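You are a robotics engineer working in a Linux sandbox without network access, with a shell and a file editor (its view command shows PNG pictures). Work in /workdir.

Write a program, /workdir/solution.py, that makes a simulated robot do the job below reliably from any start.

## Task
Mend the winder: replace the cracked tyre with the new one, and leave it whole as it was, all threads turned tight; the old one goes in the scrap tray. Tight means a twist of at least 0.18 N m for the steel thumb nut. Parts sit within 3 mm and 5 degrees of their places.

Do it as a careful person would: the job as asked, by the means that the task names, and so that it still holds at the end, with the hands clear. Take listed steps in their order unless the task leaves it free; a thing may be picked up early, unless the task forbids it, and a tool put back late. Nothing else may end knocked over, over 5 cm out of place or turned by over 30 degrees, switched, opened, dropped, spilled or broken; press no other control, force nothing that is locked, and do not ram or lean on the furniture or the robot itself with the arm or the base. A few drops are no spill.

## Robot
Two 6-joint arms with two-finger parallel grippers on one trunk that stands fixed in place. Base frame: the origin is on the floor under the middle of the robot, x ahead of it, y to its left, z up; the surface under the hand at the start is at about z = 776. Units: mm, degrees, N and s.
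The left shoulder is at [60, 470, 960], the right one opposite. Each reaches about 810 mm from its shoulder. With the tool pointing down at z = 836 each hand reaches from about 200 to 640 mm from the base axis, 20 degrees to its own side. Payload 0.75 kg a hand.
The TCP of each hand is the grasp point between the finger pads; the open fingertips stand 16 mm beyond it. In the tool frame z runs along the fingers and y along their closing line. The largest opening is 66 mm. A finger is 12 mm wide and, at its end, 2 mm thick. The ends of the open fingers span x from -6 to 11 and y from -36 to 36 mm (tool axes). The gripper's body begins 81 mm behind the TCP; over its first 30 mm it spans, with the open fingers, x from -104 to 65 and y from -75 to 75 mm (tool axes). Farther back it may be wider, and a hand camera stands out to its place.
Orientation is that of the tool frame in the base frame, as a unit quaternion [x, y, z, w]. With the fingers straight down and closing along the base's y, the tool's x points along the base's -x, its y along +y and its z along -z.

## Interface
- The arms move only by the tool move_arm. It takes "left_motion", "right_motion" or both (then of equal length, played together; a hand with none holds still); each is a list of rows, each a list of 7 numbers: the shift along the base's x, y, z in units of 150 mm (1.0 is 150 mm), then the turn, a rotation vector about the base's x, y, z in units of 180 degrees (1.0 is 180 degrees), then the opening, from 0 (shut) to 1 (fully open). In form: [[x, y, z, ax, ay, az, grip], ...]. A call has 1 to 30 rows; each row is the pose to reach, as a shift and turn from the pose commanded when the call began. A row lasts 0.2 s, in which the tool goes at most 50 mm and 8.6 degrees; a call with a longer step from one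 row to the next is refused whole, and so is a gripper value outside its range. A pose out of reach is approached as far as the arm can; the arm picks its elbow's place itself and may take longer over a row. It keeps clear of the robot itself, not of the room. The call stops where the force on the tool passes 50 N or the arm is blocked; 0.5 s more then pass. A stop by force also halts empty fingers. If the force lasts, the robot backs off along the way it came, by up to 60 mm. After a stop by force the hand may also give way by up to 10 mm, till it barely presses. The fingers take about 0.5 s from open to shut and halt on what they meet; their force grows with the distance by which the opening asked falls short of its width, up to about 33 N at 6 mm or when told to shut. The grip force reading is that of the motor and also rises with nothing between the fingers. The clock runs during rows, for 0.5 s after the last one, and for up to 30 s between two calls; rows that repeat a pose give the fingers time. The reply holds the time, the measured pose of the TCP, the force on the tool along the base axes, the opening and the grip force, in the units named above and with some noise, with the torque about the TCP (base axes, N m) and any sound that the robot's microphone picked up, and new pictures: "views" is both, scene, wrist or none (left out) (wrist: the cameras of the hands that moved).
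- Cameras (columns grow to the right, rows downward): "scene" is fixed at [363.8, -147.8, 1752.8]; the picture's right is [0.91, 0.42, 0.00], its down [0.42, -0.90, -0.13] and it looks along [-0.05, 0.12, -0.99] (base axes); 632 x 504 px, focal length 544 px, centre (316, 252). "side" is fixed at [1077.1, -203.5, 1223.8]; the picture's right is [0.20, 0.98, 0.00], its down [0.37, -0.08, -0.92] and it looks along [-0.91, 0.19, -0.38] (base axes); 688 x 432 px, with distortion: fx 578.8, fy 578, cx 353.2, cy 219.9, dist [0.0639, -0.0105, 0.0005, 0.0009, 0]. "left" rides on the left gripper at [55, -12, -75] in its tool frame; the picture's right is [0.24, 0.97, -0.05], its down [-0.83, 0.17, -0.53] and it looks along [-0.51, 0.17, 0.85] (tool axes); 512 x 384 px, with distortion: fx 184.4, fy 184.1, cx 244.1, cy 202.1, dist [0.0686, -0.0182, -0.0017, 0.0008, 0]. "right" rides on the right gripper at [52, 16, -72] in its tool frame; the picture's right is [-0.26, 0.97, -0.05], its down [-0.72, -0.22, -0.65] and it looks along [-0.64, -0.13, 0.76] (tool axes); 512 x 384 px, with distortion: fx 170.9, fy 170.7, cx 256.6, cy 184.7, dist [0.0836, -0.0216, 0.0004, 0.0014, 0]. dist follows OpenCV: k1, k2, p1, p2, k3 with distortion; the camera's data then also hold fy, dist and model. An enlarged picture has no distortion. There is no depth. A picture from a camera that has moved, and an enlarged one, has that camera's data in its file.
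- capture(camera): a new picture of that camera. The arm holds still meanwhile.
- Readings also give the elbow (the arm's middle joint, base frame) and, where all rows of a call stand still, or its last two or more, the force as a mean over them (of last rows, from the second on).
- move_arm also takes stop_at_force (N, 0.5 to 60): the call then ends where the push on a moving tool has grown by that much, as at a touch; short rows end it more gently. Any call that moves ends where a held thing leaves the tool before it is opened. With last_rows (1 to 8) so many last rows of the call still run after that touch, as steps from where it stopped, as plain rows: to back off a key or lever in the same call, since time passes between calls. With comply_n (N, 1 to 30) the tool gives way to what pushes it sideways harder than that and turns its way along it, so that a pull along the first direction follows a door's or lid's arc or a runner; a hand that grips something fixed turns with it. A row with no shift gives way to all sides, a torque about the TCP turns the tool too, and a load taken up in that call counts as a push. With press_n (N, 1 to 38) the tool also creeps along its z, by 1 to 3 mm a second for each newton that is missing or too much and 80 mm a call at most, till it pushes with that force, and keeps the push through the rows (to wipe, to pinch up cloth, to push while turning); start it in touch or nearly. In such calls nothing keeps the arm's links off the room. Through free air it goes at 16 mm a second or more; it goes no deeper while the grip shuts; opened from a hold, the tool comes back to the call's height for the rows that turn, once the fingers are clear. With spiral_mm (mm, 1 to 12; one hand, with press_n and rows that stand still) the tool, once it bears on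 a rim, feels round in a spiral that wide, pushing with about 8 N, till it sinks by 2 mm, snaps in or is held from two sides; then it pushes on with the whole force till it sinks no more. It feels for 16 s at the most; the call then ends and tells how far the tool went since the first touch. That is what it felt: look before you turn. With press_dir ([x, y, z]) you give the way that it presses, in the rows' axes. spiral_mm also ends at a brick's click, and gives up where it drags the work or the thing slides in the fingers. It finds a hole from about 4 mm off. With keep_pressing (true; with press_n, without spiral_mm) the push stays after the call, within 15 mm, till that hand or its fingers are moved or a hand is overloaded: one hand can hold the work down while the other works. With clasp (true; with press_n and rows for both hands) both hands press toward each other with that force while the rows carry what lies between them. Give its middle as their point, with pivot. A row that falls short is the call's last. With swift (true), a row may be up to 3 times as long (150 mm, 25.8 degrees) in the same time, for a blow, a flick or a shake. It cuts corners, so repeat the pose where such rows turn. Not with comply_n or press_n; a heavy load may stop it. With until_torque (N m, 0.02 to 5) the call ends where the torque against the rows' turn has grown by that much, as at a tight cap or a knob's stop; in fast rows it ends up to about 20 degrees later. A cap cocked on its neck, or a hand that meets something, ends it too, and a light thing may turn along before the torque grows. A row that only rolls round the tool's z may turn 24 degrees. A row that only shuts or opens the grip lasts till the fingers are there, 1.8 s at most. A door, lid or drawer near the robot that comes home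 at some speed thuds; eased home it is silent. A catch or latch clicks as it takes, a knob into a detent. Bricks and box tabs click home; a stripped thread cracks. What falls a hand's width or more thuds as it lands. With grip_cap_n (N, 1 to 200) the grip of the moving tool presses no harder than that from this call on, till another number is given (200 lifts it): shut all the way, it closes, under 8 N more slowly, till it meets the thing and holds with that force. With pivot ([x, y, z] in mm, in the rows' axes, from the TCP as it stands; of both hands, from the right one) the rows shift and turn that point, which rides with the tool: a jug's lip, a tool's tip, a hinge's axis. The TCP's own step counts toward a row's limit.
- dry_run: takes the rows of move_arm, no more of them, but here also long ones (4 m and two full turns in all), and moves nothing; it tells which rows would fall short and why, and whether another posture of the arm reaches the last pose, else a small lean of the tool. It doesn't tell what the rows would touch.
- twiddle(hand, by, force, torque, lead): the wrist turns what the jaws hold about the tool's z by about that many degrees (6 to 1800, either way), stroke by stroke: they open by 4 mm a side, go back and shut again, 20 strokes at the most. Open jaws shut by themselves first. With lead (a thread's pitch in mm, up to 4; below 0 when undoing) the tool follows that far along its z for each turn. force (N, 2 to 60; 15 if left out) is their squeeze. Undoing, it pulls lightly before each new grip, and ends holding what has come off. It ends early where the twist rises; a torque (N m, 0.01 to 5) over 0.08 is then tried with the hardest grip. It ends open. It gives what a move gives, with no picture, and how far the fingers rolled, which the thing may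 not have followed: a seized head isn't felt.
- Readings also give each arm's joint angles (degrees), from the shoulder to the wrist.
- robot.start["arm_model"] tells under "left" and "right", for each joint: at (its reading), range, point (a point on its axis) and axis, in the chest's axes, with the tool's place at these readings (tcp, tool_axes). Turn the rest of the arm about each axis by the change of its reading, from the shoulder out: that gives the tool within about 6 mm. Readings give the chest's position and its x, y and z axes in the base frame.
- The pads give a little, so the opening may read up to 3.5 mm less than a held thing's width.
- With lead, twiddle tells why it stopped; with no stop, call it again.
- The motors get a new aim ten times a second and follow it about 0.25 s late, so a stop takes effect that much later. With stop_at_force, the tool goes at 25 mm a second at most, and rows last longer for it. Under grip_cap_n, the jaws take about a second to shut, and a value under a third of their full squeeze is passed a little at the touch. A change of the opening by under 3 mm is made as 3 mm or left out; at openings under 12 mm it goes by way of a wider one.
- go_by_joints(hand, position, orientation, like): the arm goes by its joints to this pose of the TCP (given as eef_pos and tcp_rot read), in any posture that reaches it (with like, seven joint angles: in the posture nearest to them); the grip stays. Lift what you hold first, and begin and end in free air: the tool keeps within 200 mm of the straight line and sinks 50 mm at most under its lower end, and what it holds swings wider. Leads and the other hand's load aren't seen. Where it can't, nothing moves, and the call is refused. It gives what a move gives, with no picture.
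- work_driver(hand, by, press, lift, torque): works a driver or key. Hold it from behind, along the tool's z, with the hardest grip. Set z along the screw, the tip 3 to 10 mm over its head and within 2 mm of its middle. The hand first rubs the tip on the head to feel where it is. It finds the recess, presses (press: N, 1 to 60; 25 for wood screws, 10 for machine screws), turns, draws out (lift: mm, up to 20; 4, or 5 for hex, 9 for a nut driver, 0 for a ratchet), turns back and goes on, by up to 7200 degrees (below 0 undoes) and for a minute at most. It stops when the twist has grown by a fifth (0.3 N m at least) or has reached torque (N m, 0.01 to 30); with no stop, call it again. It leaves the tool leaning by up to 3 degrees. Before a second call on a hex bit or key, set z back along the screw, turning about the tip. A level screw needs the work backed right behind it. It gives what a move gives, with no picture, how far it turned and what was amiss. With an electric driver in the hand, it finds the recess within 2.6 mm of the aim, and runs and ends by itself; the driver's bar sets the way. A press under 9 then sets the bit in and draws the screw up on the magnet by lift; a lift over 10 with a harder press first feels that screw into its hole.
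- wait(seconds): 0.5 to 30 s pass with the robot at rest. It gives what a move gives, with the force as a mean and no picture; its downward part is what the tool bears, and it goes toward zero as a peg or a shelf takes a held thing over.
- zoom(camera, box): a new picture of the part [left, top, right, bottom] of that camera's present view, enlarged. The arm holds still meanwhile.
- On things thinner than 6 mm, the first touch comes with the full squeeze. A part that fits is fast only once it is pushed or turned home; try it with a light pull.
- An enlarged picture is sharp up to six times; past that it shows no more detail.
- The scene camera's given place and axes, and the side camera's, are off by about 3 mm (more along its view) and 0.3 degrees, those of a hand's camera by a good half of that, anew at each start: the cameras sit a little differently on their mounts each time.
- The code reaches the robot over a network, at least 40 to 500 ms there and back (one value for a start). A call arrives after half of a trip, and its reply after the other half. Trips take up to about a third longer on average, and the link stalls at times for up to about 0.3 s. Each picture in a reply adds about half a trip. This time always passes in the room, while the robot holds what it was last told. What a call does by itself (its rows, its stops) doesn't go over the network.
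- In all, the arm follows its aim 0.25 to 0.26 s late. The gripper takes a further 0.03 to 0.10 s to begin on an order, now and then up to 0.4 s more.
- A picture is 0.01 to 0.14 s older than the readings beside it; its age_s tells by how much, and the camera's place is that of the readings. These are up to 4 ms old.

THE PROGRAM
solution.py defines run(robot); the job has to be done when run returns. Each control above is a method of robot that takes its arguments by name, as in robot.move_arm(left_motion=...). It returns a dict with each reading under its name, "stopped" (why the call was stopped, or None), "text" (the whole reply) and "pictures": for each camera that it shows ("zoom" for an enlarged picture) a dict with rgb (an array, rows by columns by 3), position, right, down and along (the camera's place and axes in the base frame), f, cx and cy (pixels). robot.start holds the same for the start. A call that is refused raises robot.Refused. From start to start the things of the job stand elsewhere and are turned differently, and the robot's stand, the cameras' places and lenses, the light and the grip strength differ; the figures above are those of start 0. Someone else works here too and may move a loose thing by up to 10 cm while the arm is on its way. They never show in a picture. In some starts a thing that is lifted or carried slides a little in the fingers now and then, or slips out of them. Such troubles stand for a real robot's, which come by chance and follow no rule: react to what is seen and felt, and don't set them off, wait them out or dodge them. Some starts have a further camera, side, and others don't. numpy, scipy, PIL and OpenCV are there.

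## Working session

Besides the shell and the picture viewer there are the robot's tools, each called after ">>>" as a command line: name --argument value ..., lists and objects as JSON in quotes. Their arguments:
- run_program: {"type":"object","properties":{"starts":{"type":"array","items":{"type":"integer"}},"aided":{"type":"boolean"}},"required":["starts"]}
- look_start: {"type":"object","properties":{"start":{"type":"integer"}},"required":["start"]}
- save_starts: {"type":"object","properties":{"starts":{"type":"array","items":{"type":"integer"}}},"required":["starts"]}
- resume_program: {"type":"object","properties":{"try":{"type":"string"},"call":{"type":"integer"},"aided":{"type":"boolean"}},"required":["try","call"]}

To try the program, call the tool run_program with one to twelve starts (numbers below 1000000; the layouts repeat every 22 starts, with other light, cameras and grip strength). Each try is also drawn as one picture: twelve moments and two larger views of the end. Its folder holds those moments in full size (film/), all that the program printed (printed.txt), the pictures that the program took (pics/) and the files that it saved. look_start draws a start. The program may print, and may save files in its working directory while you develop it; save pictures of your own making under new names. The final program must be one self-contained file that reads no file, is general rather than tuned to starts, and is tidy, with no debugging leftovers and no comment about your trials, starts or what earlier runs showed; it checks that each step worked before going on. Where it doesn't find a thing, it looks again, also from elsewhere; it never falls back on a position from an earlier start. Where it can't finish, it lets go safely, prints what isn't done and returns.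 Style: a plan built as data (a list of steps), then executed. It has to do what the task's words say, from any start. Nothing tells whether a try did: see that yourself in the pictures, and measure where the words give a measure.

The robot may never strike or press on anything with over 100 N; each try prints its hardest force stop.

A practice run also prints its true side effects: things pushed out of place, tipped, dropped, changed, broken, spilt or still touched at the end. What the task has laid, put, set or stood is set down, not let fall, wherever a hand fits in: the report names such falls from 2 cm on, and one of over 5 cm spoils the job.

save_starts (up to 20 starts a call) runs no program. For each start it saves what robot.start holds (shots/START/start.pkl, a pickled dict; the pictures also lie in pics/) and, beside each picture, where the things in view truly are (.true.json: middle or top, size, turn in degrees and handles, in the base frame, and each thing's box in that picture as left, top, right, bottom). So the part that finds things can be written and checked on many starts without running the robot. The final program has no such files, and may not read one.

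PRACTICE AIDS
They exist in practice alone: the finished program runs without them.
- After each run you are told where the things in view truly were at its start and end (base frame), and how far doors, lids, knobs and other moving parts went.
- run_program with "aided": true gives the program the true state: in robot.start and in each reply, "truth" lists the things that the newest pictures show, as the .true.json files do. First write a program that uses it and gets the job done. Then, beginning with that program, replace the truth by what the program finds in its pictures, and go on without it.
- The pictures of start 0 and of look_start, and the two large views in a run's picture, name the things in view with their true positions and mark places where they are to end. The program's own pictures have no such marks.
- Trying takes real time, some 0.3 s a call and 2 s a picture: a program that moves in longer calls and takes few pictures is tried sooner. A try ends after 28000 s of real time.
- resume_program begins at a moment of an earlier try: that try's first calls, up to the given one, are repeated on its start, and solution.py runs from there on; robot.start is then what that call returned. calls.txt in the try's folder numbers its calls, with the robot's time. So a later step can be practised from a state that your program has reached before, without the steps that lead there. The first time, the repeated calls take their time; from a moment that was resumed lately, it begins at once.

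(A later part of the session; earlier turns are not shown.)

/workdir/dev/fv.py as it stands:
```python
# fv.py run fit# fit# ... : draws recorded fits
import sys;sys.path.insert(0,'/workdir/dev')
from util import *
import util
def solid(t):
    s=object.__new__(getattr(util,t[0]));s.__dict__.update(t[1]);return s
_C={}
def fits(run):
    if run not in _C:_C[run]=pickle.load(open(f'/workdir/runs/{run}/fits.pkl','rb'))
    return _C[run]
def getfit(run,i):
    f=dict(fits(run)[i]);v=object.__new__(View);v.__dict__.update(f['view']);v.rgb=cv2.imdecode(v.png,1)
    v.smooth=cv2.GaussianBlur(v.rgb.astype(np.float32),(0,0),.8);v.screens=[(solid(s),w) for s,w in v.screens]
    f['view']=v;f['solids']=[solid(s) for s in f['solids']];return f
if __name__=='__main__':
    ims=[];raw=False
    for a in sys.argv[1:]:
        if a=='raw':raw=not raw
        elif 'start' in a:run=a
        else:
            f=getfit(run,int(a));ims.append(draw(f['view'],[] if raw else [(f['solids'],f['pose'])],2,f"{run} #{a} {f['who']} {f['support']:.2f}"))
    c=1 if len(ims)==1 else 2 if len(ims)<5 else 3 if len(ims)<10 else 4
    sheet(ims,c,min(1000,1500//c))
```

```bash
cd /workdir && sed -n '/^== 8/,/^== 9/p' runs/029_start229/trace.txt | grep "wring\|settle\|bear\|gauge \[" | cut -c1-130; python3 dev/fv.py 029_start221 raw 75 77; python3 dev/fv.py 029_start221 61 62 75 77
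```

```text
 466 gauge [ 0.2 -0.  56.9] tilt [0.3 0.1] level 55.71
 471 settle 5 calls miss [ 0.2 -0.6  0.2 -0.1  0.1 -0. ] r [-0.2  4.1 77.9] tilt [0.1 0.1] j6 -40 F[ 9.7 10.5  1.9] tw 0.07 w 38.3
 473 bear 6.5 r [-0.1  4.1 77.7] tilt [0.2 0.1] j6 -40 F[-5.  -6.5 13.2] tw 0.01 w 23.5 sp 47
 474 wring r [-0.   4.  77.7] tilt [0.1 0.1] j6 -36 F[-2.9 -4.4 13.1] tw 0.19 w 23.5 sp 46
 475 wring r [ 0.3  3.9 77.7] tilt [0.2 0. ] j6 -31 F[ -8.5 -10.8  11.9] tw 0.22 w 23.5 sp 46
 476 wring r [ 0.5  3.9 77.7] tilt [0.2 0. ] j6 -26 F[ 0.3  0.1 15.9] tw 0.26 w 23.5 sp 46
 477 wring r [ 0.9  3.8 77.7] tilt [ 0.3 -0. ] j6 -21 F[-3.3 -4.3 13.1] tw 0.26 w 23.5 sp 46
 478 wring r [ 1.2  3.6 77.6] tilt [0.5 0. ] j6 -16 F[-3.5 -6.3 13.2] tw 0.30 w 23.5 sp 47
 479 wring r [ 1.5  3.4 77.4] tilt [ 0.4 -0. ] j6 -11 F[-5.6 -7.2 11.7] tw 0.34 w 23.8 sp 46
 480 wring r [ 1.7  3.1 76.7] tilt [ 0.4 -0. ] j6 -6 F[-5.6 -7.2 11.2] tw 0.28 w 23.8 sp 46
 481 wring r [ 1.9  3.  76. ] tilt [ 0.3 -0.1] j6 -1 F[-4.6 -5.9 11. ] tw 0.21 w 24.1 sp 46
 482 wring r [ 1.8  2.3 75.2] tilt [ 0.1 -0.1] j6 4 F[ -9.  -11.5  10.6] tw 0.16 w 23.8 sp 46
 483 wring r [ 2.1  2.1 74.6] tilt [-0.  -0.1] j6 9 F[ 5.3  5.4 13.2] tw 0.05 w 23.5 sp 46
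 484 wring r [ 2.3  1.9 74.1] tilt [ 0.1 -0.1] j6 14 F[ 4.7  4.3 13.2] tw 0.15 w 23.2 sp 47
 485 wring r [ 2.1  1.7 73.6] tilt [-0.2 -0.1] j6 18 F[ 5.   4.2 13.4] tw 0.31 w 23.2 sp 46
 486 wring r [ 2.   1.6 73.3] tilt [-0.2 -0.2] j6 23 F[ 3.8  3.3 13.2] tw 0.37 w 23.2 sp 46
 487 wring r [ 2.1  1.4 73.1] tilt [-0.2 -0.1] j6 28 F[10.2 11.  15.7] tw 0.24 w 23.2 sp 47
 488 wring r [ 2.4  1.  73.2] tilt [-0.2 -0.2] j6 33 F[ 9.9 10.9 16.6] tw 0.26 w 23.2 sp 46
 489 wring r [ 2.5  0.7 73.2] tilt [-0.2 -0.3] j6 38 F[10.1 10.  16.2] tw 0.26 w 23.2 sp 46
 490 bear 0 r [ 2.3  0.8 73.2] tilt [-0.3 -0.3] j6 39 F[4.9 5.4 0.2] tw -0.06 w 23.2 sp 46
 494 gauge [ 0.2 -0.  56.7] tilt [ 0.3 -0. ] level 55.45
 498 settle 4 calls miss [-0.6  0.2  0.1  0.6 -0.3  0.2] r [ 0.7  3.3 78. ] tilt [-0.3 -0.6] j6 -40 F[10.5 10.5  1. ] tw 0.02 w 38
 500 bear 6.5 r [ 0.7  3.1 78. ] tilt [-0.3 -0.6] j6 -40 F[-3.8 -5.6 12.6] tw 0.04 w 24.1 sp 45
 501 wring r [ 0.7  3.1 77.3] tilt [-0.3 -0.8] j6 -36 F[-2.2 -4.4 12.2] tw 0.14 w 23.8 sp 45
 502 wring r [ 1.   2.8 76.5] tilt [-0.4 -0.7] j6 -31 F[-4.8 -6.3  9.9] tw 0.08 w 23.5 sp 45
 503 wring r [ 0.8  2.4 75.7] tilt [-0.4 -0.8] j6 -26 F[-7.4 -8.4  9.3] tw 0.18 w 23.2 sp 45
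 504 wring r [ 0.9  2.1 75.2] tilt [-0.6 -1. ] j6 -22 F[ 5.8  6.  18.7] tw 0.29 w 23.2 sp 44
 505 wring r [ 0.9  2.  74.8] tilt [-0.6 -1. ] j6 -17 F[-1.5 -1.1 11.7] tw 0.32 w 23.2 sp 45
 506 wring r [ 0.9  1.7 74.5] tilt [-0.6 -1. ] j6 -12 F[ 0.5  1.2 12.6] tw 0.35 w 23.5 sp 45
 507 wring r [ 0.9  1.6 74.1] tilt [-0.7 -0.9] j6 -7 F[ 4.3  4.7 11.7] tw 0.30 w 23.5 sp 45
 508 wring r [ 0.8  1.3 73.5] tilt [-0.7 -1. ] j6 -1 F[ 3.8  4.3 11.2] tw 0.24 w 23.5 sp 45
 509 wring r [ 0.8  1.1 73.1] tilt [-0.8 -1.1] j6 4 F[ 3.1  3.7 12.7] tw 0.20 w 23.2 sp 45
 510 wring r [ 0.8  0.7 73.3] tilt [-0.9 -1.1] j6 9 F[-7.3 -9.8 10.3] tw 0.22 w 23.2 sp 45
 511 wring r [ 0.6  0.7 73.3] tilt [-1.  -1.2] j6 13 F[-12.2 -13.7   8.6] tw 0.33 w 23.2 sp 44
 512 wring r [ 0.9  0.8 73.2] tilt [-1.1 -1.3] j6 18 F[ 8.9 10.  17. ] tw 0.33 w 23.2 sp 44
 513 wring r [ 1.1  0.9 73.2] tilt [-1.  -1.2] j6 23 F[ 8.6 10.  16.5] tw 0.33 w 23.2 sp 44
 514 wring r [ 1.2  0.8 73.2] tilt [-1.1 -1.1] j6 28 F[-5.1 -7.7 10.7] tw 0.33 w 23.2 sp 44
 515 wring r [ 1.3  0.8 73.2] tilt [-1.  -1.1] j6 33 F[ 1.8  1.9 14.6] tw 0.35 w 23.2 sp 44
 516 wring r [ 1.3  0.6 73.1] tilt [-1.2 -1. ] j6 38 F[ 2.9  3.5 13.6] tw 0.41 w 23.2 sp 44
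 517 bear 0 r [ 0.3 -0.2 73.1] tilt [-1.5 -1.3] j6 38 F[1.3 1.8 1.9] tw -0.05 w 23.2 sp 44
 521 gauge [ 0.2 -0.3 56.8] tilt [-0.1  0.3] level 55.61
 522 settle 1 calls miss [ 0.  -0.2 -0.8  0.  -0.2 -0. ] r [-0.   3.7 79. ] tilt [-0.2 -0. ] j6 -40 F[16.1 18.5 -1.9] tw -0.03 w 3
 524 bear 6.5 r [-0.2  3.  78.7] tilt [0.2 0.2] j6 -40 F[-5.  -6.2 14.5] tw 0.02 w 23.5 sp 49
 525 wring r [-0.2  2.9 78.2] tilt [0.2 0.1] j6 -37 F[-1.1 -2.3 13. ] tw 0.20 w 23.5 sp 50
 526 wring r [-0.1  2.7 77.5] tilt [ 0.2 -0. ] j6 -31 F[-2.5 -4.2 13.5] tw 0.12 w 23.5 sp 49
 527 wring r [ 0.2  2.2 76.5] tilt [0. 0.] j6 -26 F[-4.3 -6.5 10.6] tw 0.06 w 23.2 sp 49
 528 wring r [-0.1  2.  76. ] tilt [ 0.1 -0. ] j6 -22 F[-5.5 -7.  10.5] tw 0.30 w 23.2 sp 50
 529 wring r [-0.4  1.6 75.1] tilt [-0.  -0.2] j6 -17 F[ 0.   0.7 13.4] tw 0.34 w 23.5 sp 50
 530 wring r [-0.2  1.8 74.7] tilt [-0.1 -0.2] j6 -12 F[-1.2 -1.5 14.1] tw 0.39 w 23.5 sp 50
 531 wring r [-0.   1.9 74.5] tilt [-0.  -0.2] j6 -7 F[ 2.9  3.5 12.6] tw 0.38 w 23.5 sp 49
 532 wring r [-0.   1.8 74.1] tilt [ 0.  -0.1] j6 -2 F[ 3.4  4.1 12.6] tw 0.36 w 23.8 sp 50
 533 bear 0 r [-0.1  1.9 74. ] tilt [ 0.  -0.1] j6 -2 F[11.5 13.1  6.2] tw 0.00 w 23.8 sp 50
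```

View /workdir/m.png

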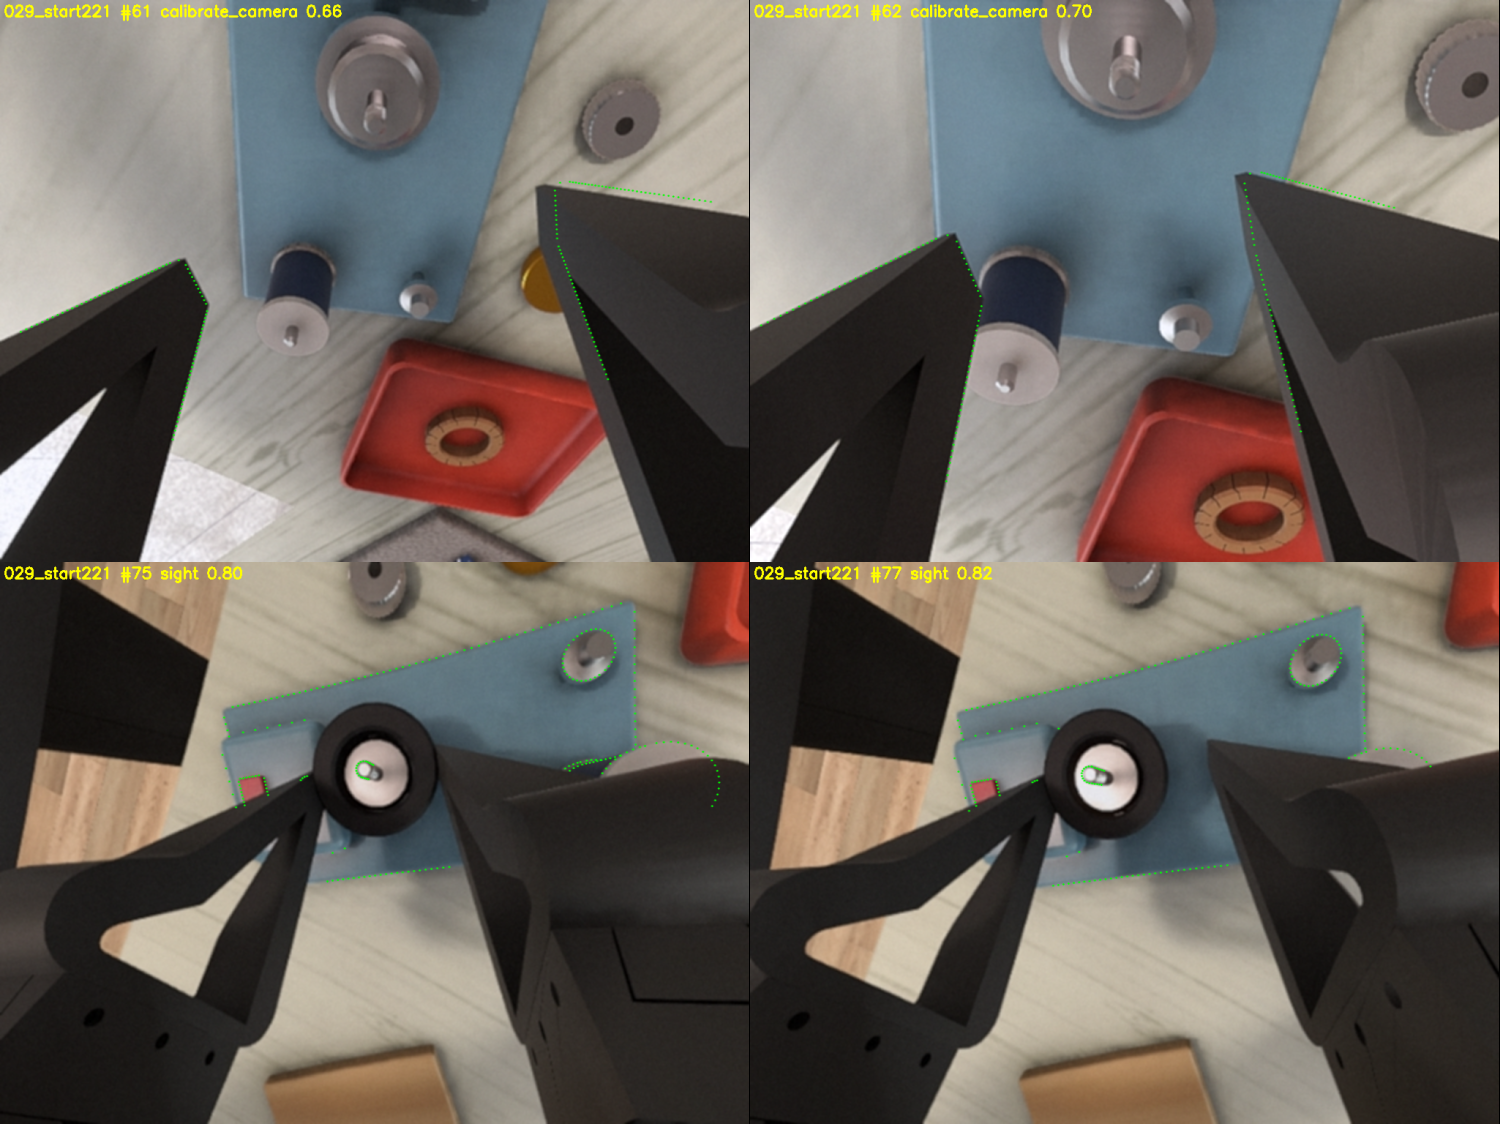

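View /workdir/runs/029_start221/film.png

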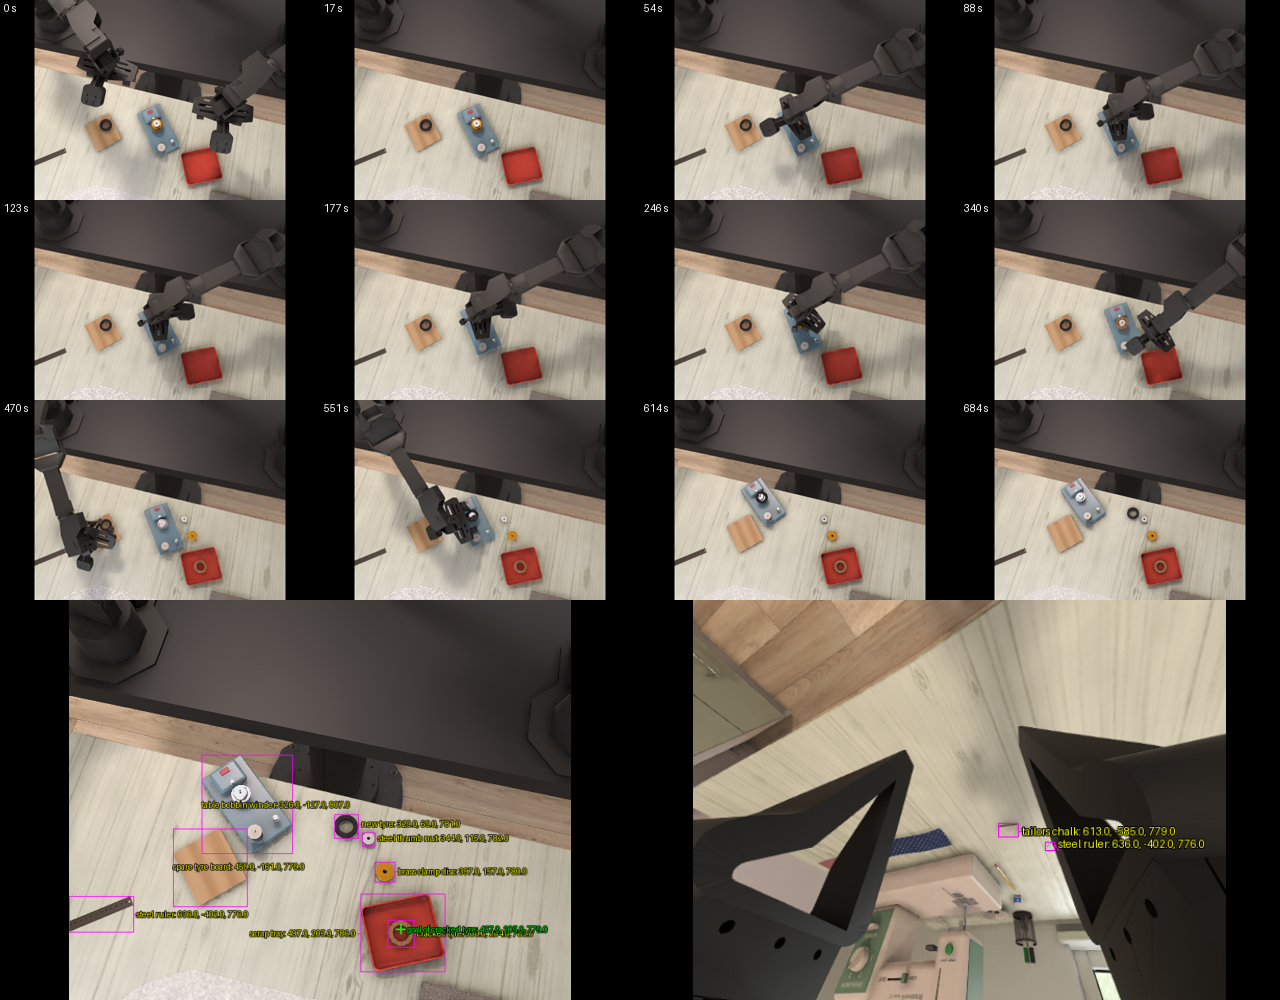

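```bash
cd /workdir && wc -l src/*.py && cat src/00_head.py src/10_geom.py src/25_shapes.py
```

```text
   57 src/00_head.py
   66 src/10_geom.py
  290 src/20_fit.py
   98 src/25_shapes.py
   95 src/28_chart.py
   75 src/30_chain.py
  287 src/35_arm.py
  296 src/40_bench.py
  512 src/50_job.py
 1776 total
"""Mend the bobbin winder: swap its cracked tyre for the new one and tighten the thumb nut again.

Things are found by fitting their outlines to pictures. The winder doubles as the hands' spirit
level: each sight of it corrects the tilt and height that an arm's motors report.
Units are mm, degrees, N and N m; poses are 4 x 4 matrices in the base frame.
"""
import itertools
from collections import namedtuple
from functools import lru_cache, partial

import cv2
import numpy as np
from numpy.linalg import inv, norm
from scipy import ndimage
from scipy.spatial import ConvexHull
from scipy.spatial.transform import Rotation

UP = np.array([0.0, 0.0, 1.0])
LEFT = np.array([0.0, 1.0, 0.0])
DOWN = np.diag([-1.0, 1.0, -1.0])

# Pictures
OPPONENT = np.array([[1 / 3, 1, 1], [1 / 3, 0, -1], [1 / 3, -1, 0]], np.float32)
ANY, BLUE, RED, BLACK = (0, 0, 0), (0, 1, 0), (0, 0, -1), (1, 0, 0)
EDGE_SLOPE = 0.012
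NARROW = (5, 4, 3, 2, 2, 1.5)
WIDE = (14, 11, 9, 7) + NARROW
SURE = 0.55                 # share of an outline that must lie on edges

# Hand
FINGERTIP = 16.0
PAD_MIDDLE = 3.5            # the pads' middle lies this far off the wrist's axis
ON_AXIS = 1.0               # the least offset at which they still hold a part
WIDE_OPEN = 66.0
LEANS = range(-36, 45, 4)   # at these the hand's body stays clear of the table
ROLLS = range(-160, 161, 8)
TRUNK_CLEAR = 262.0         # with its axis beyond this x, the hand's body is clear of the robot's trunk
DETOUR = 150.0              # awkwardness at which a part is rather laid by and taken anew
HOPELESS = 1600.0
FRICTION_DOWN = 6.0         # what the joints' friction adds to the force reading
FRICTION_UP = 9.0

# Work
TABLE_GUESS = 776.0
ALOFT = 104.0               # height of the TCP over the table at which a load clears the winder
TRAY_HALF = np.array([65.0, 56.0])
SPOOL = (-82.4, 21.1)
HUB_TOP = 46.0
STUD_TOP = 64.8
PITCH = 0.8
TIGHT = 0.18

Fit = namedtuple("Fit", "pose support weakest length")


class Setback(Exception):
    """A step went wrong in a way that another attempt may put right."""


# ---------------------------------------------------------------- poses

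def turn(axis, degrees):
    return cv2.Rodrigues(np.asarray(axis, float) * np.radians(degrees))[0]


def rotvec(R):
    """The rotation vector of a matrix, in degrees."""
    return Rotation.from_matrix(R).as_rotvec(degrees=True)


def pose(position=(0, 0, 0), R=None):
    T = np.eye(4)
    T[:3, 3] = position
    if R is not None:
        T[:3, :3] = R
    return T


def apply(T, points):
    return np.asarray(points, float) @ T[:3, :3].T + T[:3, 3]


def unit(v):
    v = np.asarray(v, float)
    return v / np.maximum(norm(v, axis=-1, keepdims=True), 1e-9)


def wrap(degrees):
    return (degrees + 180.0) % 360.0 - 180.0


def heading(v):
    return np.degrees(np.arctan2(v[1], v[0]))


def cross(a, b):
    return np.array([a[1] * b[2] - a[2] * b[1], a[2] * b[0] - a[0] * b[2], a[0] * b[1] - a[1] * b[0]])


def swing(a, b):
    """The shortest rotation that takes direction a to direction b."""
    return turn(unit(cross(a, b)), angle(a, b))


def angle(a, b):
    return np.degrees(np.arctan2(norm(cross(a, b)), np.dot(a, b)))


def difference(goal, now):
    """The shift and turn from one pose to another."""
    return np.r_[goal[:3, 3] - now[:3, 3], rotvec(goal[:3, :3] @ now[:3, :3].T)]


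def displaced(T, change):
    return pose(T[:3, 3] + change[:3], turn(change[3:], 1) @ T[:3, :3])


def raised(T, height):
    return pose(height * UP) @ T


def sized(T, factor):
    return T @ np.diag([factor, factor, factor, 1.0])


# ---------------------------------------------------------------- shapes
# Nominal sizes in mm; the common size factor is measured. The winder's frame stands on the table
# under the spindle, with x towards the motor. A part's frame is in the middle of its underside.

def winder_body():
    return [Block((-102.4, -47.8, 0), (79.4, 47.8, 16.4), rounding=3.6, contrast=BLUE),
            Block((22.8, -30.8, 5), (74.6, 30.8, 33), rounding=8, pitch=6),
            Block((53.6, -9.45, 33), (64.9, 9.45, 34.7), rounding=0.3, pitch=1.5, contrast=RED),
            Drum(3.85, 33, 45.7, (27.85, 0), creases=True),
            Drum(13.4, 51.1, 54.6, SPOOL),
            Drum(12.2, 19.9, 51.1, SPOOL, creases=True),
            Drum(13.4, 16.4, 19.9, SPOOL),
            Drum(7.6, 30.7, 31.7, (-78.6, -27))]


def spindle_shape():
    return [Drum(18.1, 33.4, 37.5, rounding=0.3), Drum(13.75, 34, 46, rounding=1.3),
            Drum(2.55, 40, 64.8, rounding=1.8)]


def tyre_shape(contrast):
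    return [Drum(23.05, 0.1, 10.5, bore=14.3, rounding=1.9, contrast=contrast)]


def disc_shape():
    return [Drum(18, 0, 8.7, bore=3.5, rounding=0.6, creases=True)]


def nut_shape():
    return [Knurl(12.5, 3.85, 13.45, rounding=1.4), Drum(11.5, 3.85, 13.45, creases=True),
            Drum(3.2, 13.35, 13.45), Drum(7.2, 0, 5, bore=4.2, creases=True)]


def can(radius, foot, top):
    return Hull(np.vstack([circle(20) * radius + z * UP for z in (foot, top)]))


def finger_shape(opening):
    sections = [(18, 6, 4), (-30, 17, 23), (-60, 22, 32), (-85, 22, 32)]
    return [Hull([(x * half, side * (opening / 2 + y), z)
                  for z, half, thickness in sections for x in (-1, 1) for y in (-2, thickness)])
            for side in (-1, 1)]


def fingertip_shape(opening):
    def section(side, back, front, inner, outer, z):
        return [(x, side * (opening / 2 + y), z)
                for x, y in ((back, inner), (front, inner), (front, outer), (back, outer))]
    return [Taper(section(side, -1.3, 8.55, 0.1, 1.9, FINGERTIP), section(side, -10.2, 14.0, 2.45, 12.7, -10), BLACK)
            for side in (-1, 1)]


def hand_shape(shut, opening):
    """The room that the hand takes up while its fingers go from one width to another."""
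    sections = [(FINGERTIP, -1.5, 8.7, 2), (-10, -10.5, 14, 13), (-50, -20, 22, 32), (-81, -22, 22, 32)]
    fingers = [Hull([(x, side * y, z) for z, back, front, thickness in sections
                     for x in (back, front) for y in (shut / 2, opening / 2 + thickness)]) for side in (-1, 1)]
    body = Hull(list(itertools.product((-110, 65), (-75, 75), (-81, -200))))
    camera = Hull(list(itertools.product((35, 75), (-35, 35), (-58, -90))))
    return fingers + [body, camera]


class Part:
    """A loose part, and what is known of where it is. It is gripped by the first drum of its shape."""

    def __init__(self, name, shape, tint, seat, entry, mounted=True):
        rim = shape[0]
        self.name, self.shape, self.tint = name, shape, np.array(tint)
        self.radius, self.height, self.thickness = rim.radius, rim.top, rim.top - rim.foot
        self.middle = UP * (rim.top + rim.foot) / 2
        self.reversible = len(shape) == 1
        self.seat, self.entry = seat, entry     # its underside's level when home, and where it meets its guide
        self.level = seat if mounted else None  # its present level on the spindle
        self.pose = None                        # where it lies when it is off the spindle

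    def cover(self, level=0.0, margin=0.0):
        return can(self.radius + 1 + margin, level - margin, level + self.height + 0.5 + margin)

    def rise(self, R):
        """How high its middle is over its lowest point when it is turned so."""
        return max(drum.radius * norm(R[:2, 2]) + (self.middle[2] - z) * R[2, 2]
                   for drum in self.shape for z in (drum.foot, drum.top))

    def centred(self, point, R):
        return pose(point, R) @ pose(-self.middle)

    def ways_to_lie(self):
        tilts = (0, 30, 60, 90) if self.reversible else (0, 35, 65, 90, 115, 145, 180)
        return [turn(axis, tilt) for tilt in tilts for axis in circle(int(1 + 11 * np.sin(np.radians(tilt))))]


def parts_list():
    return [Part("thumb nut", nut_shape(), (-0.15, -0.05, 0.0), 56.1, STUD_TOP),
            Part("clamp disc", disc_shape(), (-0.45, 0.85, 0.25), 47.9, STUD_TOP),
            Part("cracked tyre", tyre_shape(ANY), (-0.5, 0.5, 0.22), 37.3, HUB_TOP),
            Part("new tyre", tyre_shape(BLACK), (-1.0, 0.0, 0.03), 37.3, HUB_TOP, mounted=False)]
```

```bash
cd /workdir && cat src/35_arm.py
```

```text
class Arm:
    """One arm. Its public poses are true poses: the readings with their measured error taken out."""
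    ROW_UNITS = np.array([150, 150, 150, 180, 180, 180.0])
    STIFFNESS = np.array([1.25, 3.0, 3.5, 0.3, 0.6, 0.2])   # N m for each degree that a command leads
    SHOULDER = 1

    def __init__(self, robot, side):
        self.robot, self.side = robot, side
        self.chain = Chain(robot.start, side)
        self.reply = robot.start
        self.aim = self.read                # the pose last commanded
        self.aim_known = False
        self.opening = WIDE_OPEN
        self.bias = np.zeros(6)             # how far the friction bands lie off the usual ones
        self.error = np.zeros(6)
        self.idle_twists = [0.04]
        self.load, self.hold = None, None   # the part in the fingers, and the tool's pose in its frame
        self.parked = self.calibrated = False
        self.lens = robot.start["pictures"][side]
        axes = np.array([self.lens[name] for name in ("right", "down", "along")]).T
        self.mount = inv(self.read) @ pose(self.lens["position"], axes)

    # Readings

    def reading(self, name):
        return np.array(self.reply[f"{self.side}_{name}"], float)

    @property
    def read(self):
        return pose(self.reading("eef_pos"), Rotation.from_quat(self.reading("tcp_rot")).as_matrix())

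    @property
    def joints(self):
        q = self.reading("joint angles")[Chain.JOINTS]
        return q + self.chain.small_step(q, difference(self.read, self.chain.forward(q)[0]), 1.5, 0.7)

    @property
    def width(self):
        return float(self.reading("grip_width"))

    def twist(self, sense=1):
        """The torque against a clockwise roll, or the other way, beyond the wrist's own friction."""
        return -sense * self.reading("torque") @ self.read[:3, 2] - np.mean(self.idle_twists)

    @property
    def tool(self):
        return displaced(self.read, self.error_at(self.read))

    @property
    def load_pose(self):
        return self.tool @ inv(self.hold)

    def bearing(self, point):
        return heading(point[:2] - self.chain.shoulder[:2])

    def radius(self, point):
        return norm(point[..., :2] - self.chain.shoulder[:2], axis=-1)

    def error_at(self, T):
        """The readings' error swings round with the arm's first joint."""
        return (self.error.reshape(2, 3) @ turn(UP, self.bearing(T[:3, 3])).T).ravel()

    def learn(self, true_pose):
        swung = turn(UP, self.bearing(true_pose[:3, 3]))
        self.error = (difference(true_pose, self.read).reshape(2, 3) @ swung).ravel()

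    def over(self, place, hold, roll=0.0):
        """The tool's pose with this hold on an upright part; at roll 0 its camera is on the shoulder's side."""
        point = place[:3, 3]
        return pose(point, turn(UP, self.bearing(point) + roll + 90 - heading(hold[:, 1]))) @ hold

    # Camera

    def look(self, point=None, radius=None):
        """The hand camera's view; given a point and a radius there, enlarged on that."""
        return self.mounted(photograph(self.robot, self.side, self.mounted(self.lens), point, radius))

    def mounted(self, picture):
        place = dict(zip(("right", "down", "along", "position"), (self.tool @ self.mount)[:3].T))
        return View({**picture, **place}, [(finger, self.tool) for finger in finger_shape(self.width)])

    def calibrate_camera(self):
        """Correct the camera's place on the hand by where it sees the fingertips."""
        shifts = []
        for opening in (62, 36):
            self.set_grip(opening)
            view = self.look(apply(self.tool, (3, 0, 8)), 15 + opening / 2)
            view.screens = []
            tips = fit(view, fingertip_shape(self.width), self.tool, (2, 2, 2.5, 0, 0, 0, 0), search=5, tries=1)
            if tips.support > SURE:
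                shifts.append(apply(inv(self.tool), tips.pose[:3, 3]))
        if shifts:
            self.mount = pose(-np.mean(shifts, axis=0)) @ self.mount

    # Commands

    def band(self, q):
        """The least and the greatest lead of the command over the joints that their friction bears."""
        reach = self.radius(apply(self.chain.forward(q)[0], (0, 0, -150)))
        return self.bias + [[-0.15, -0.0054 * reach - 0.05, -0.62, -0.14, -0.07, -0.22],
                            [0.15, -0.0017 * reach + 0.61, -0.18, 0.14, 0.17, 0.22]]

    def lead_for(self, before, after, lead):
        """The command's lead that takes the joints from before to after, through their friction."""
        low, high = self.band(after)
        return np.select([after - before > 0.04, after - before < -0.04], [high, low], lead)

    def note_bias(self, moved):
        q = self.joints
        off = self.chain.inverse(self.aim, q) - q - self.lead_for(q - moved, q, 0)
        self.bias += (np.abs(moved) > [0.15, 0.5, 0.15, 0.15, 0.15, 0.15]) * np.clip(off / 2, -0.3, 0.3)

    def take_reply(self, reply, aim):
        self.reply, self.aim, self.parked = reply, aim, False
        if reply["stopped"] or "out of reach" in reply["text"]:
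            self.aim, self.aim_known = self.read, False
        if self.load and self.width < self.load.radius:
            part, self.load = self.load, None
            part.pose = part.level = None
            self.set_grip(part.radius)
            raise Setback(f"the {part.name} slipped out of the fingers")

    def motion(self, changes):
        """The rows for these changes of the present aim."""
        rows = [[*map(float, change / self.ROW_UNITS), self.opening / WIDE_OPEN] for change in changes]
        return {f"{self.side}_motion": rows}

    def clears_trunk(self, T):
        with_margin = difference(pose((-8, 0, -5)) @ T, self.aim)
        return "body" not in self.robot.dry_run(**self.motion([with_margin]))["text"]

    def send(self, changes, **options):
        self.take_reply(self.robot.move_arm(**self.motion(changes), **options), displaced(self.aim, changes[-1]))

    def play(self, aims, **options):
        aims = in_short_steps(self.aim, aims)
        for first in range(0, len(aims), 16):
            self.send([difference(aim, self.aim) for aim in aims[first:first + 16]], **options)
            self.check_arrival()

    def check_arrival(self):
        if self.reply["stopped"]:
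            raise Setback(f"the {self.side} arm was {self.reply['stopped']}")

    def jump(self, command):
        """In free air, command these joint angles outright. The robot's aim is then known exactly."""
        aim = self.chain.forward(command)[0]
        try:
            reply = self.robot.go_by_joints(
                hand=self.side, position=aim[:3, 3].tolist(), like=np.insert(command, 2, 0).tolist(),
                orientation=Rotation.from_matrix(aim[:3, :3]).as_quat().tolist())
        except self.robot.Refused:
            self.play([aim])
        else:
            self.aim_known = True
            self.take_reply(reply, aim)
            self.check_arrival()

    def anchor(self):
        if not self.aim_known:
            self.jump(self.joints + self.band(self.joints).mean(0))

        self.opening = float(np.clip(opening, 0, WIDE_OPEN))
        self.play([self.aim] * 2)

    # Moves in free air

    def travel(self, *goals, step=25.0):
        """Go along straight lines through the goals, with the wrist rolling the way that its range allows."""
        self.anchor()
        self.bias = np.zeros(6)
        here, q = self.read, self.joints
        before, lead, aims = q, self.band(q).mean(0), []
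        for goal in goals:
            goal = self.chain.within_reach(displaced(goal, -self.error_at(goal)))
            roll = self.chain.roll_sense * (wrap(self.chain.inverse(goal, q)[5]) - q[5])
            way = difference(goal @ pose(R=turn(UP, -roll)), here)
            count = int(max(norm(way[:3]) / step, (norm(way[3:]) + abs(roll)) / 7.5)) + 1
            for share in np.arange(1, count + 1) / count:
                before, q = q, self.chain.inverse(displaced(here, way * share) @ pose(R=turn(UP, roll * share)), q)
                lead = self.lead_for(before, q, lead)
                aims.append(self.chain.forward(q + lead)[0])
            here = goal
        self.play(aims)

    def nudge(self, change):
        """A small move. The stiff shoulder joint rests if the others can do it."""
        q = self.joints
        move = self.chain.small_step(q, change, 0.5, [0.01, 100, 0.01, 0.01, 0.01, 0.01])
        if norm(self.chain.forward(q)[1] @ move - change) > 0.9 or norm(change[:3]) > 20:
            move = self.chain.inverse(displaced(self.read, change), q) - q
        self.jump(q + move + self.lead_for(q, q + move, self.band(q).mean(0)))
        moved = self.joints - q
        self.note_bias(moved)
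        self.bias += ((np.abs(move) > 0.04) & (np.abs(moved) < 0.3 * np.abs(move))) * np.clip(move / 2, -0.3, 0.3)

    def settle(self, goal, across=0.7, height=1.2):
        """Nudge the fingertips to within these distances of the goal, as far as friction allows."""
        goal = self.chain.within_reach(displaced(goal, -self.error_at(goal)))
        for slack in np.linspace(1, 2, 10):
            miss = difference(goal @ TIPS, self.read @ TIPS) / slack
            if norm(miss[:2]) < across and abs(miss[2]) < height and norm(miss[3:]) < 1.2:
                break
            self.nudge(difference(goal, self.read))

    def roll_to(self, roll):
        """Roll the free wrist, and note what torque that takes."""
        self.anchor()
        way = -roll - self.chain.roll_sense * self.joints[5]
        self.roll(way)
        if abs(way) > 30:
            self.idle_twists.append(-np.sign(way) * self.reading("torque") @ self.read[:3, 2])

    # Moves in touch

    def roll(self, degrees, step=22.0, **options):
        """Turn about the wrist's axis, clockwise from above if positive. Returns how far it went."""
        start, count = self.joints[5], int(abs(degrees) / step) + 1
        self.send([np.r_[0, 0, 0, self.aim[:3, 2] * degrees * (i + 1) / count] for i in range(count)], **options)
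        return self.chain.roll_sense * (self.joints[5] - start)

    def wring(self, degrees):
        """Turn about the middle of the pads, where the grip is firmest."""
        count, middle = int(abs(degrees) / 5) + 1, pose((PAD_MIDDLE, 0, 0))
        self.play([self.aim @ middle @ pose(R=turn(UP, degrees * (i + 1) / count)) @ inv(middle)
                   for i in range(count)])

    def creep(self, goal, force, steer=5.0):
        """Feel straight down or up to the goal, steering over the first stretch.

        Ends early where the way is barred with that force. Returns the height still to go.
        """
        start = self.tool[2, 3]
        sense = np.sign(goal[2, 3] - start)
        limit = force + (FRICTION_UP if sense > 0 else FRICTION_DOWN)
        for _ in range(int(abs(goal[2, 3] - start) / 2) + 14):
            q, height = self.joints, self.tool[2, 3]
            miss = difference(goal @ TIPS, self.tool @ TIPS)
            if sense * miss[2] < 0.5:
                break
            change = np.r_[0.6 * miss[:2] * (abs(height - start) < steer), 2.2 * sense, 0, 0, 0]
            command = self.chain.inverse(self.aim, q)
            low, high = (q + self.band(q))[:, self.SHOULDER]
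            edge = (-np.inf, low + 0.25) if sense > 0 else (high - 0.25, np.inf)
            command[self.SHOULDER] = np.clip(command[self.SHOULDER], *edge)
            self.play([self.chain.forward(command + self.chain.small_step(q, change, 1.0, 0.3))[0]])
            barred = -sense * self.reading("ft_force")[2] - limit
            if barred > 8 or barred > 0 and abs(self.tool[2, 3] - height) < 1.0:
                break
        else:
            if barred < -force:
                self.aim, self.aim_known = self.read, False
                raise Setback(f"the {self.side} arm doesn't get there")
        return sense * (goal[2, 3] - self.tool[2, 3])

    def bear(self, force):
        """Bear down with this force, and push no other way."""
        q = self.joints
        levers = np.degrees(self.chain.forward(q)[1][2]) / 1000
        lead = self.lead_for(q, q - levers * (force > 0), self.band(q).mean(0)) - force * levers / self.STIFFNESS
        way = difference(self.chain.forward(q + lead)[0], self.aim)
        self.play([displaced(self.aim, way * share) for share in (0.5, 0.8, 1.0)])


def in_short_steps(start, aims):
    """The same poses, with more between them where a step is too long for one row."""
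    steps = []
    for aim in aims:
        way = difference(aim, start)
        count = int(max(norm(way[:3]) / 48, norm(way[3:]) / 8.3)) + 1
        steps += [displaced(start, way * (i + 1) / count) for i in range(count)]
        start = aim
    return steps


def photograph(robot, camera, view, point, radius):
    """A new picture from a camera; given a point, enlarged on that radius round it."""
    if point is None:
        return robot.capture(camera=camera)["pictures"][camera]
    half = np.clip(radius * view.pixels_per_mm(point), view.size[1] / 12, view.size[1] / 2.4)
    half = half * view.size / view.size[1]
    middle = np.clip(view.project(point), half, view.size - half)
    box = [int(v) for v in (*(middle - half), *(middle + half))]
    return robot.zoom(camera=camera, box=box)["pictures"]["zoom"]
```

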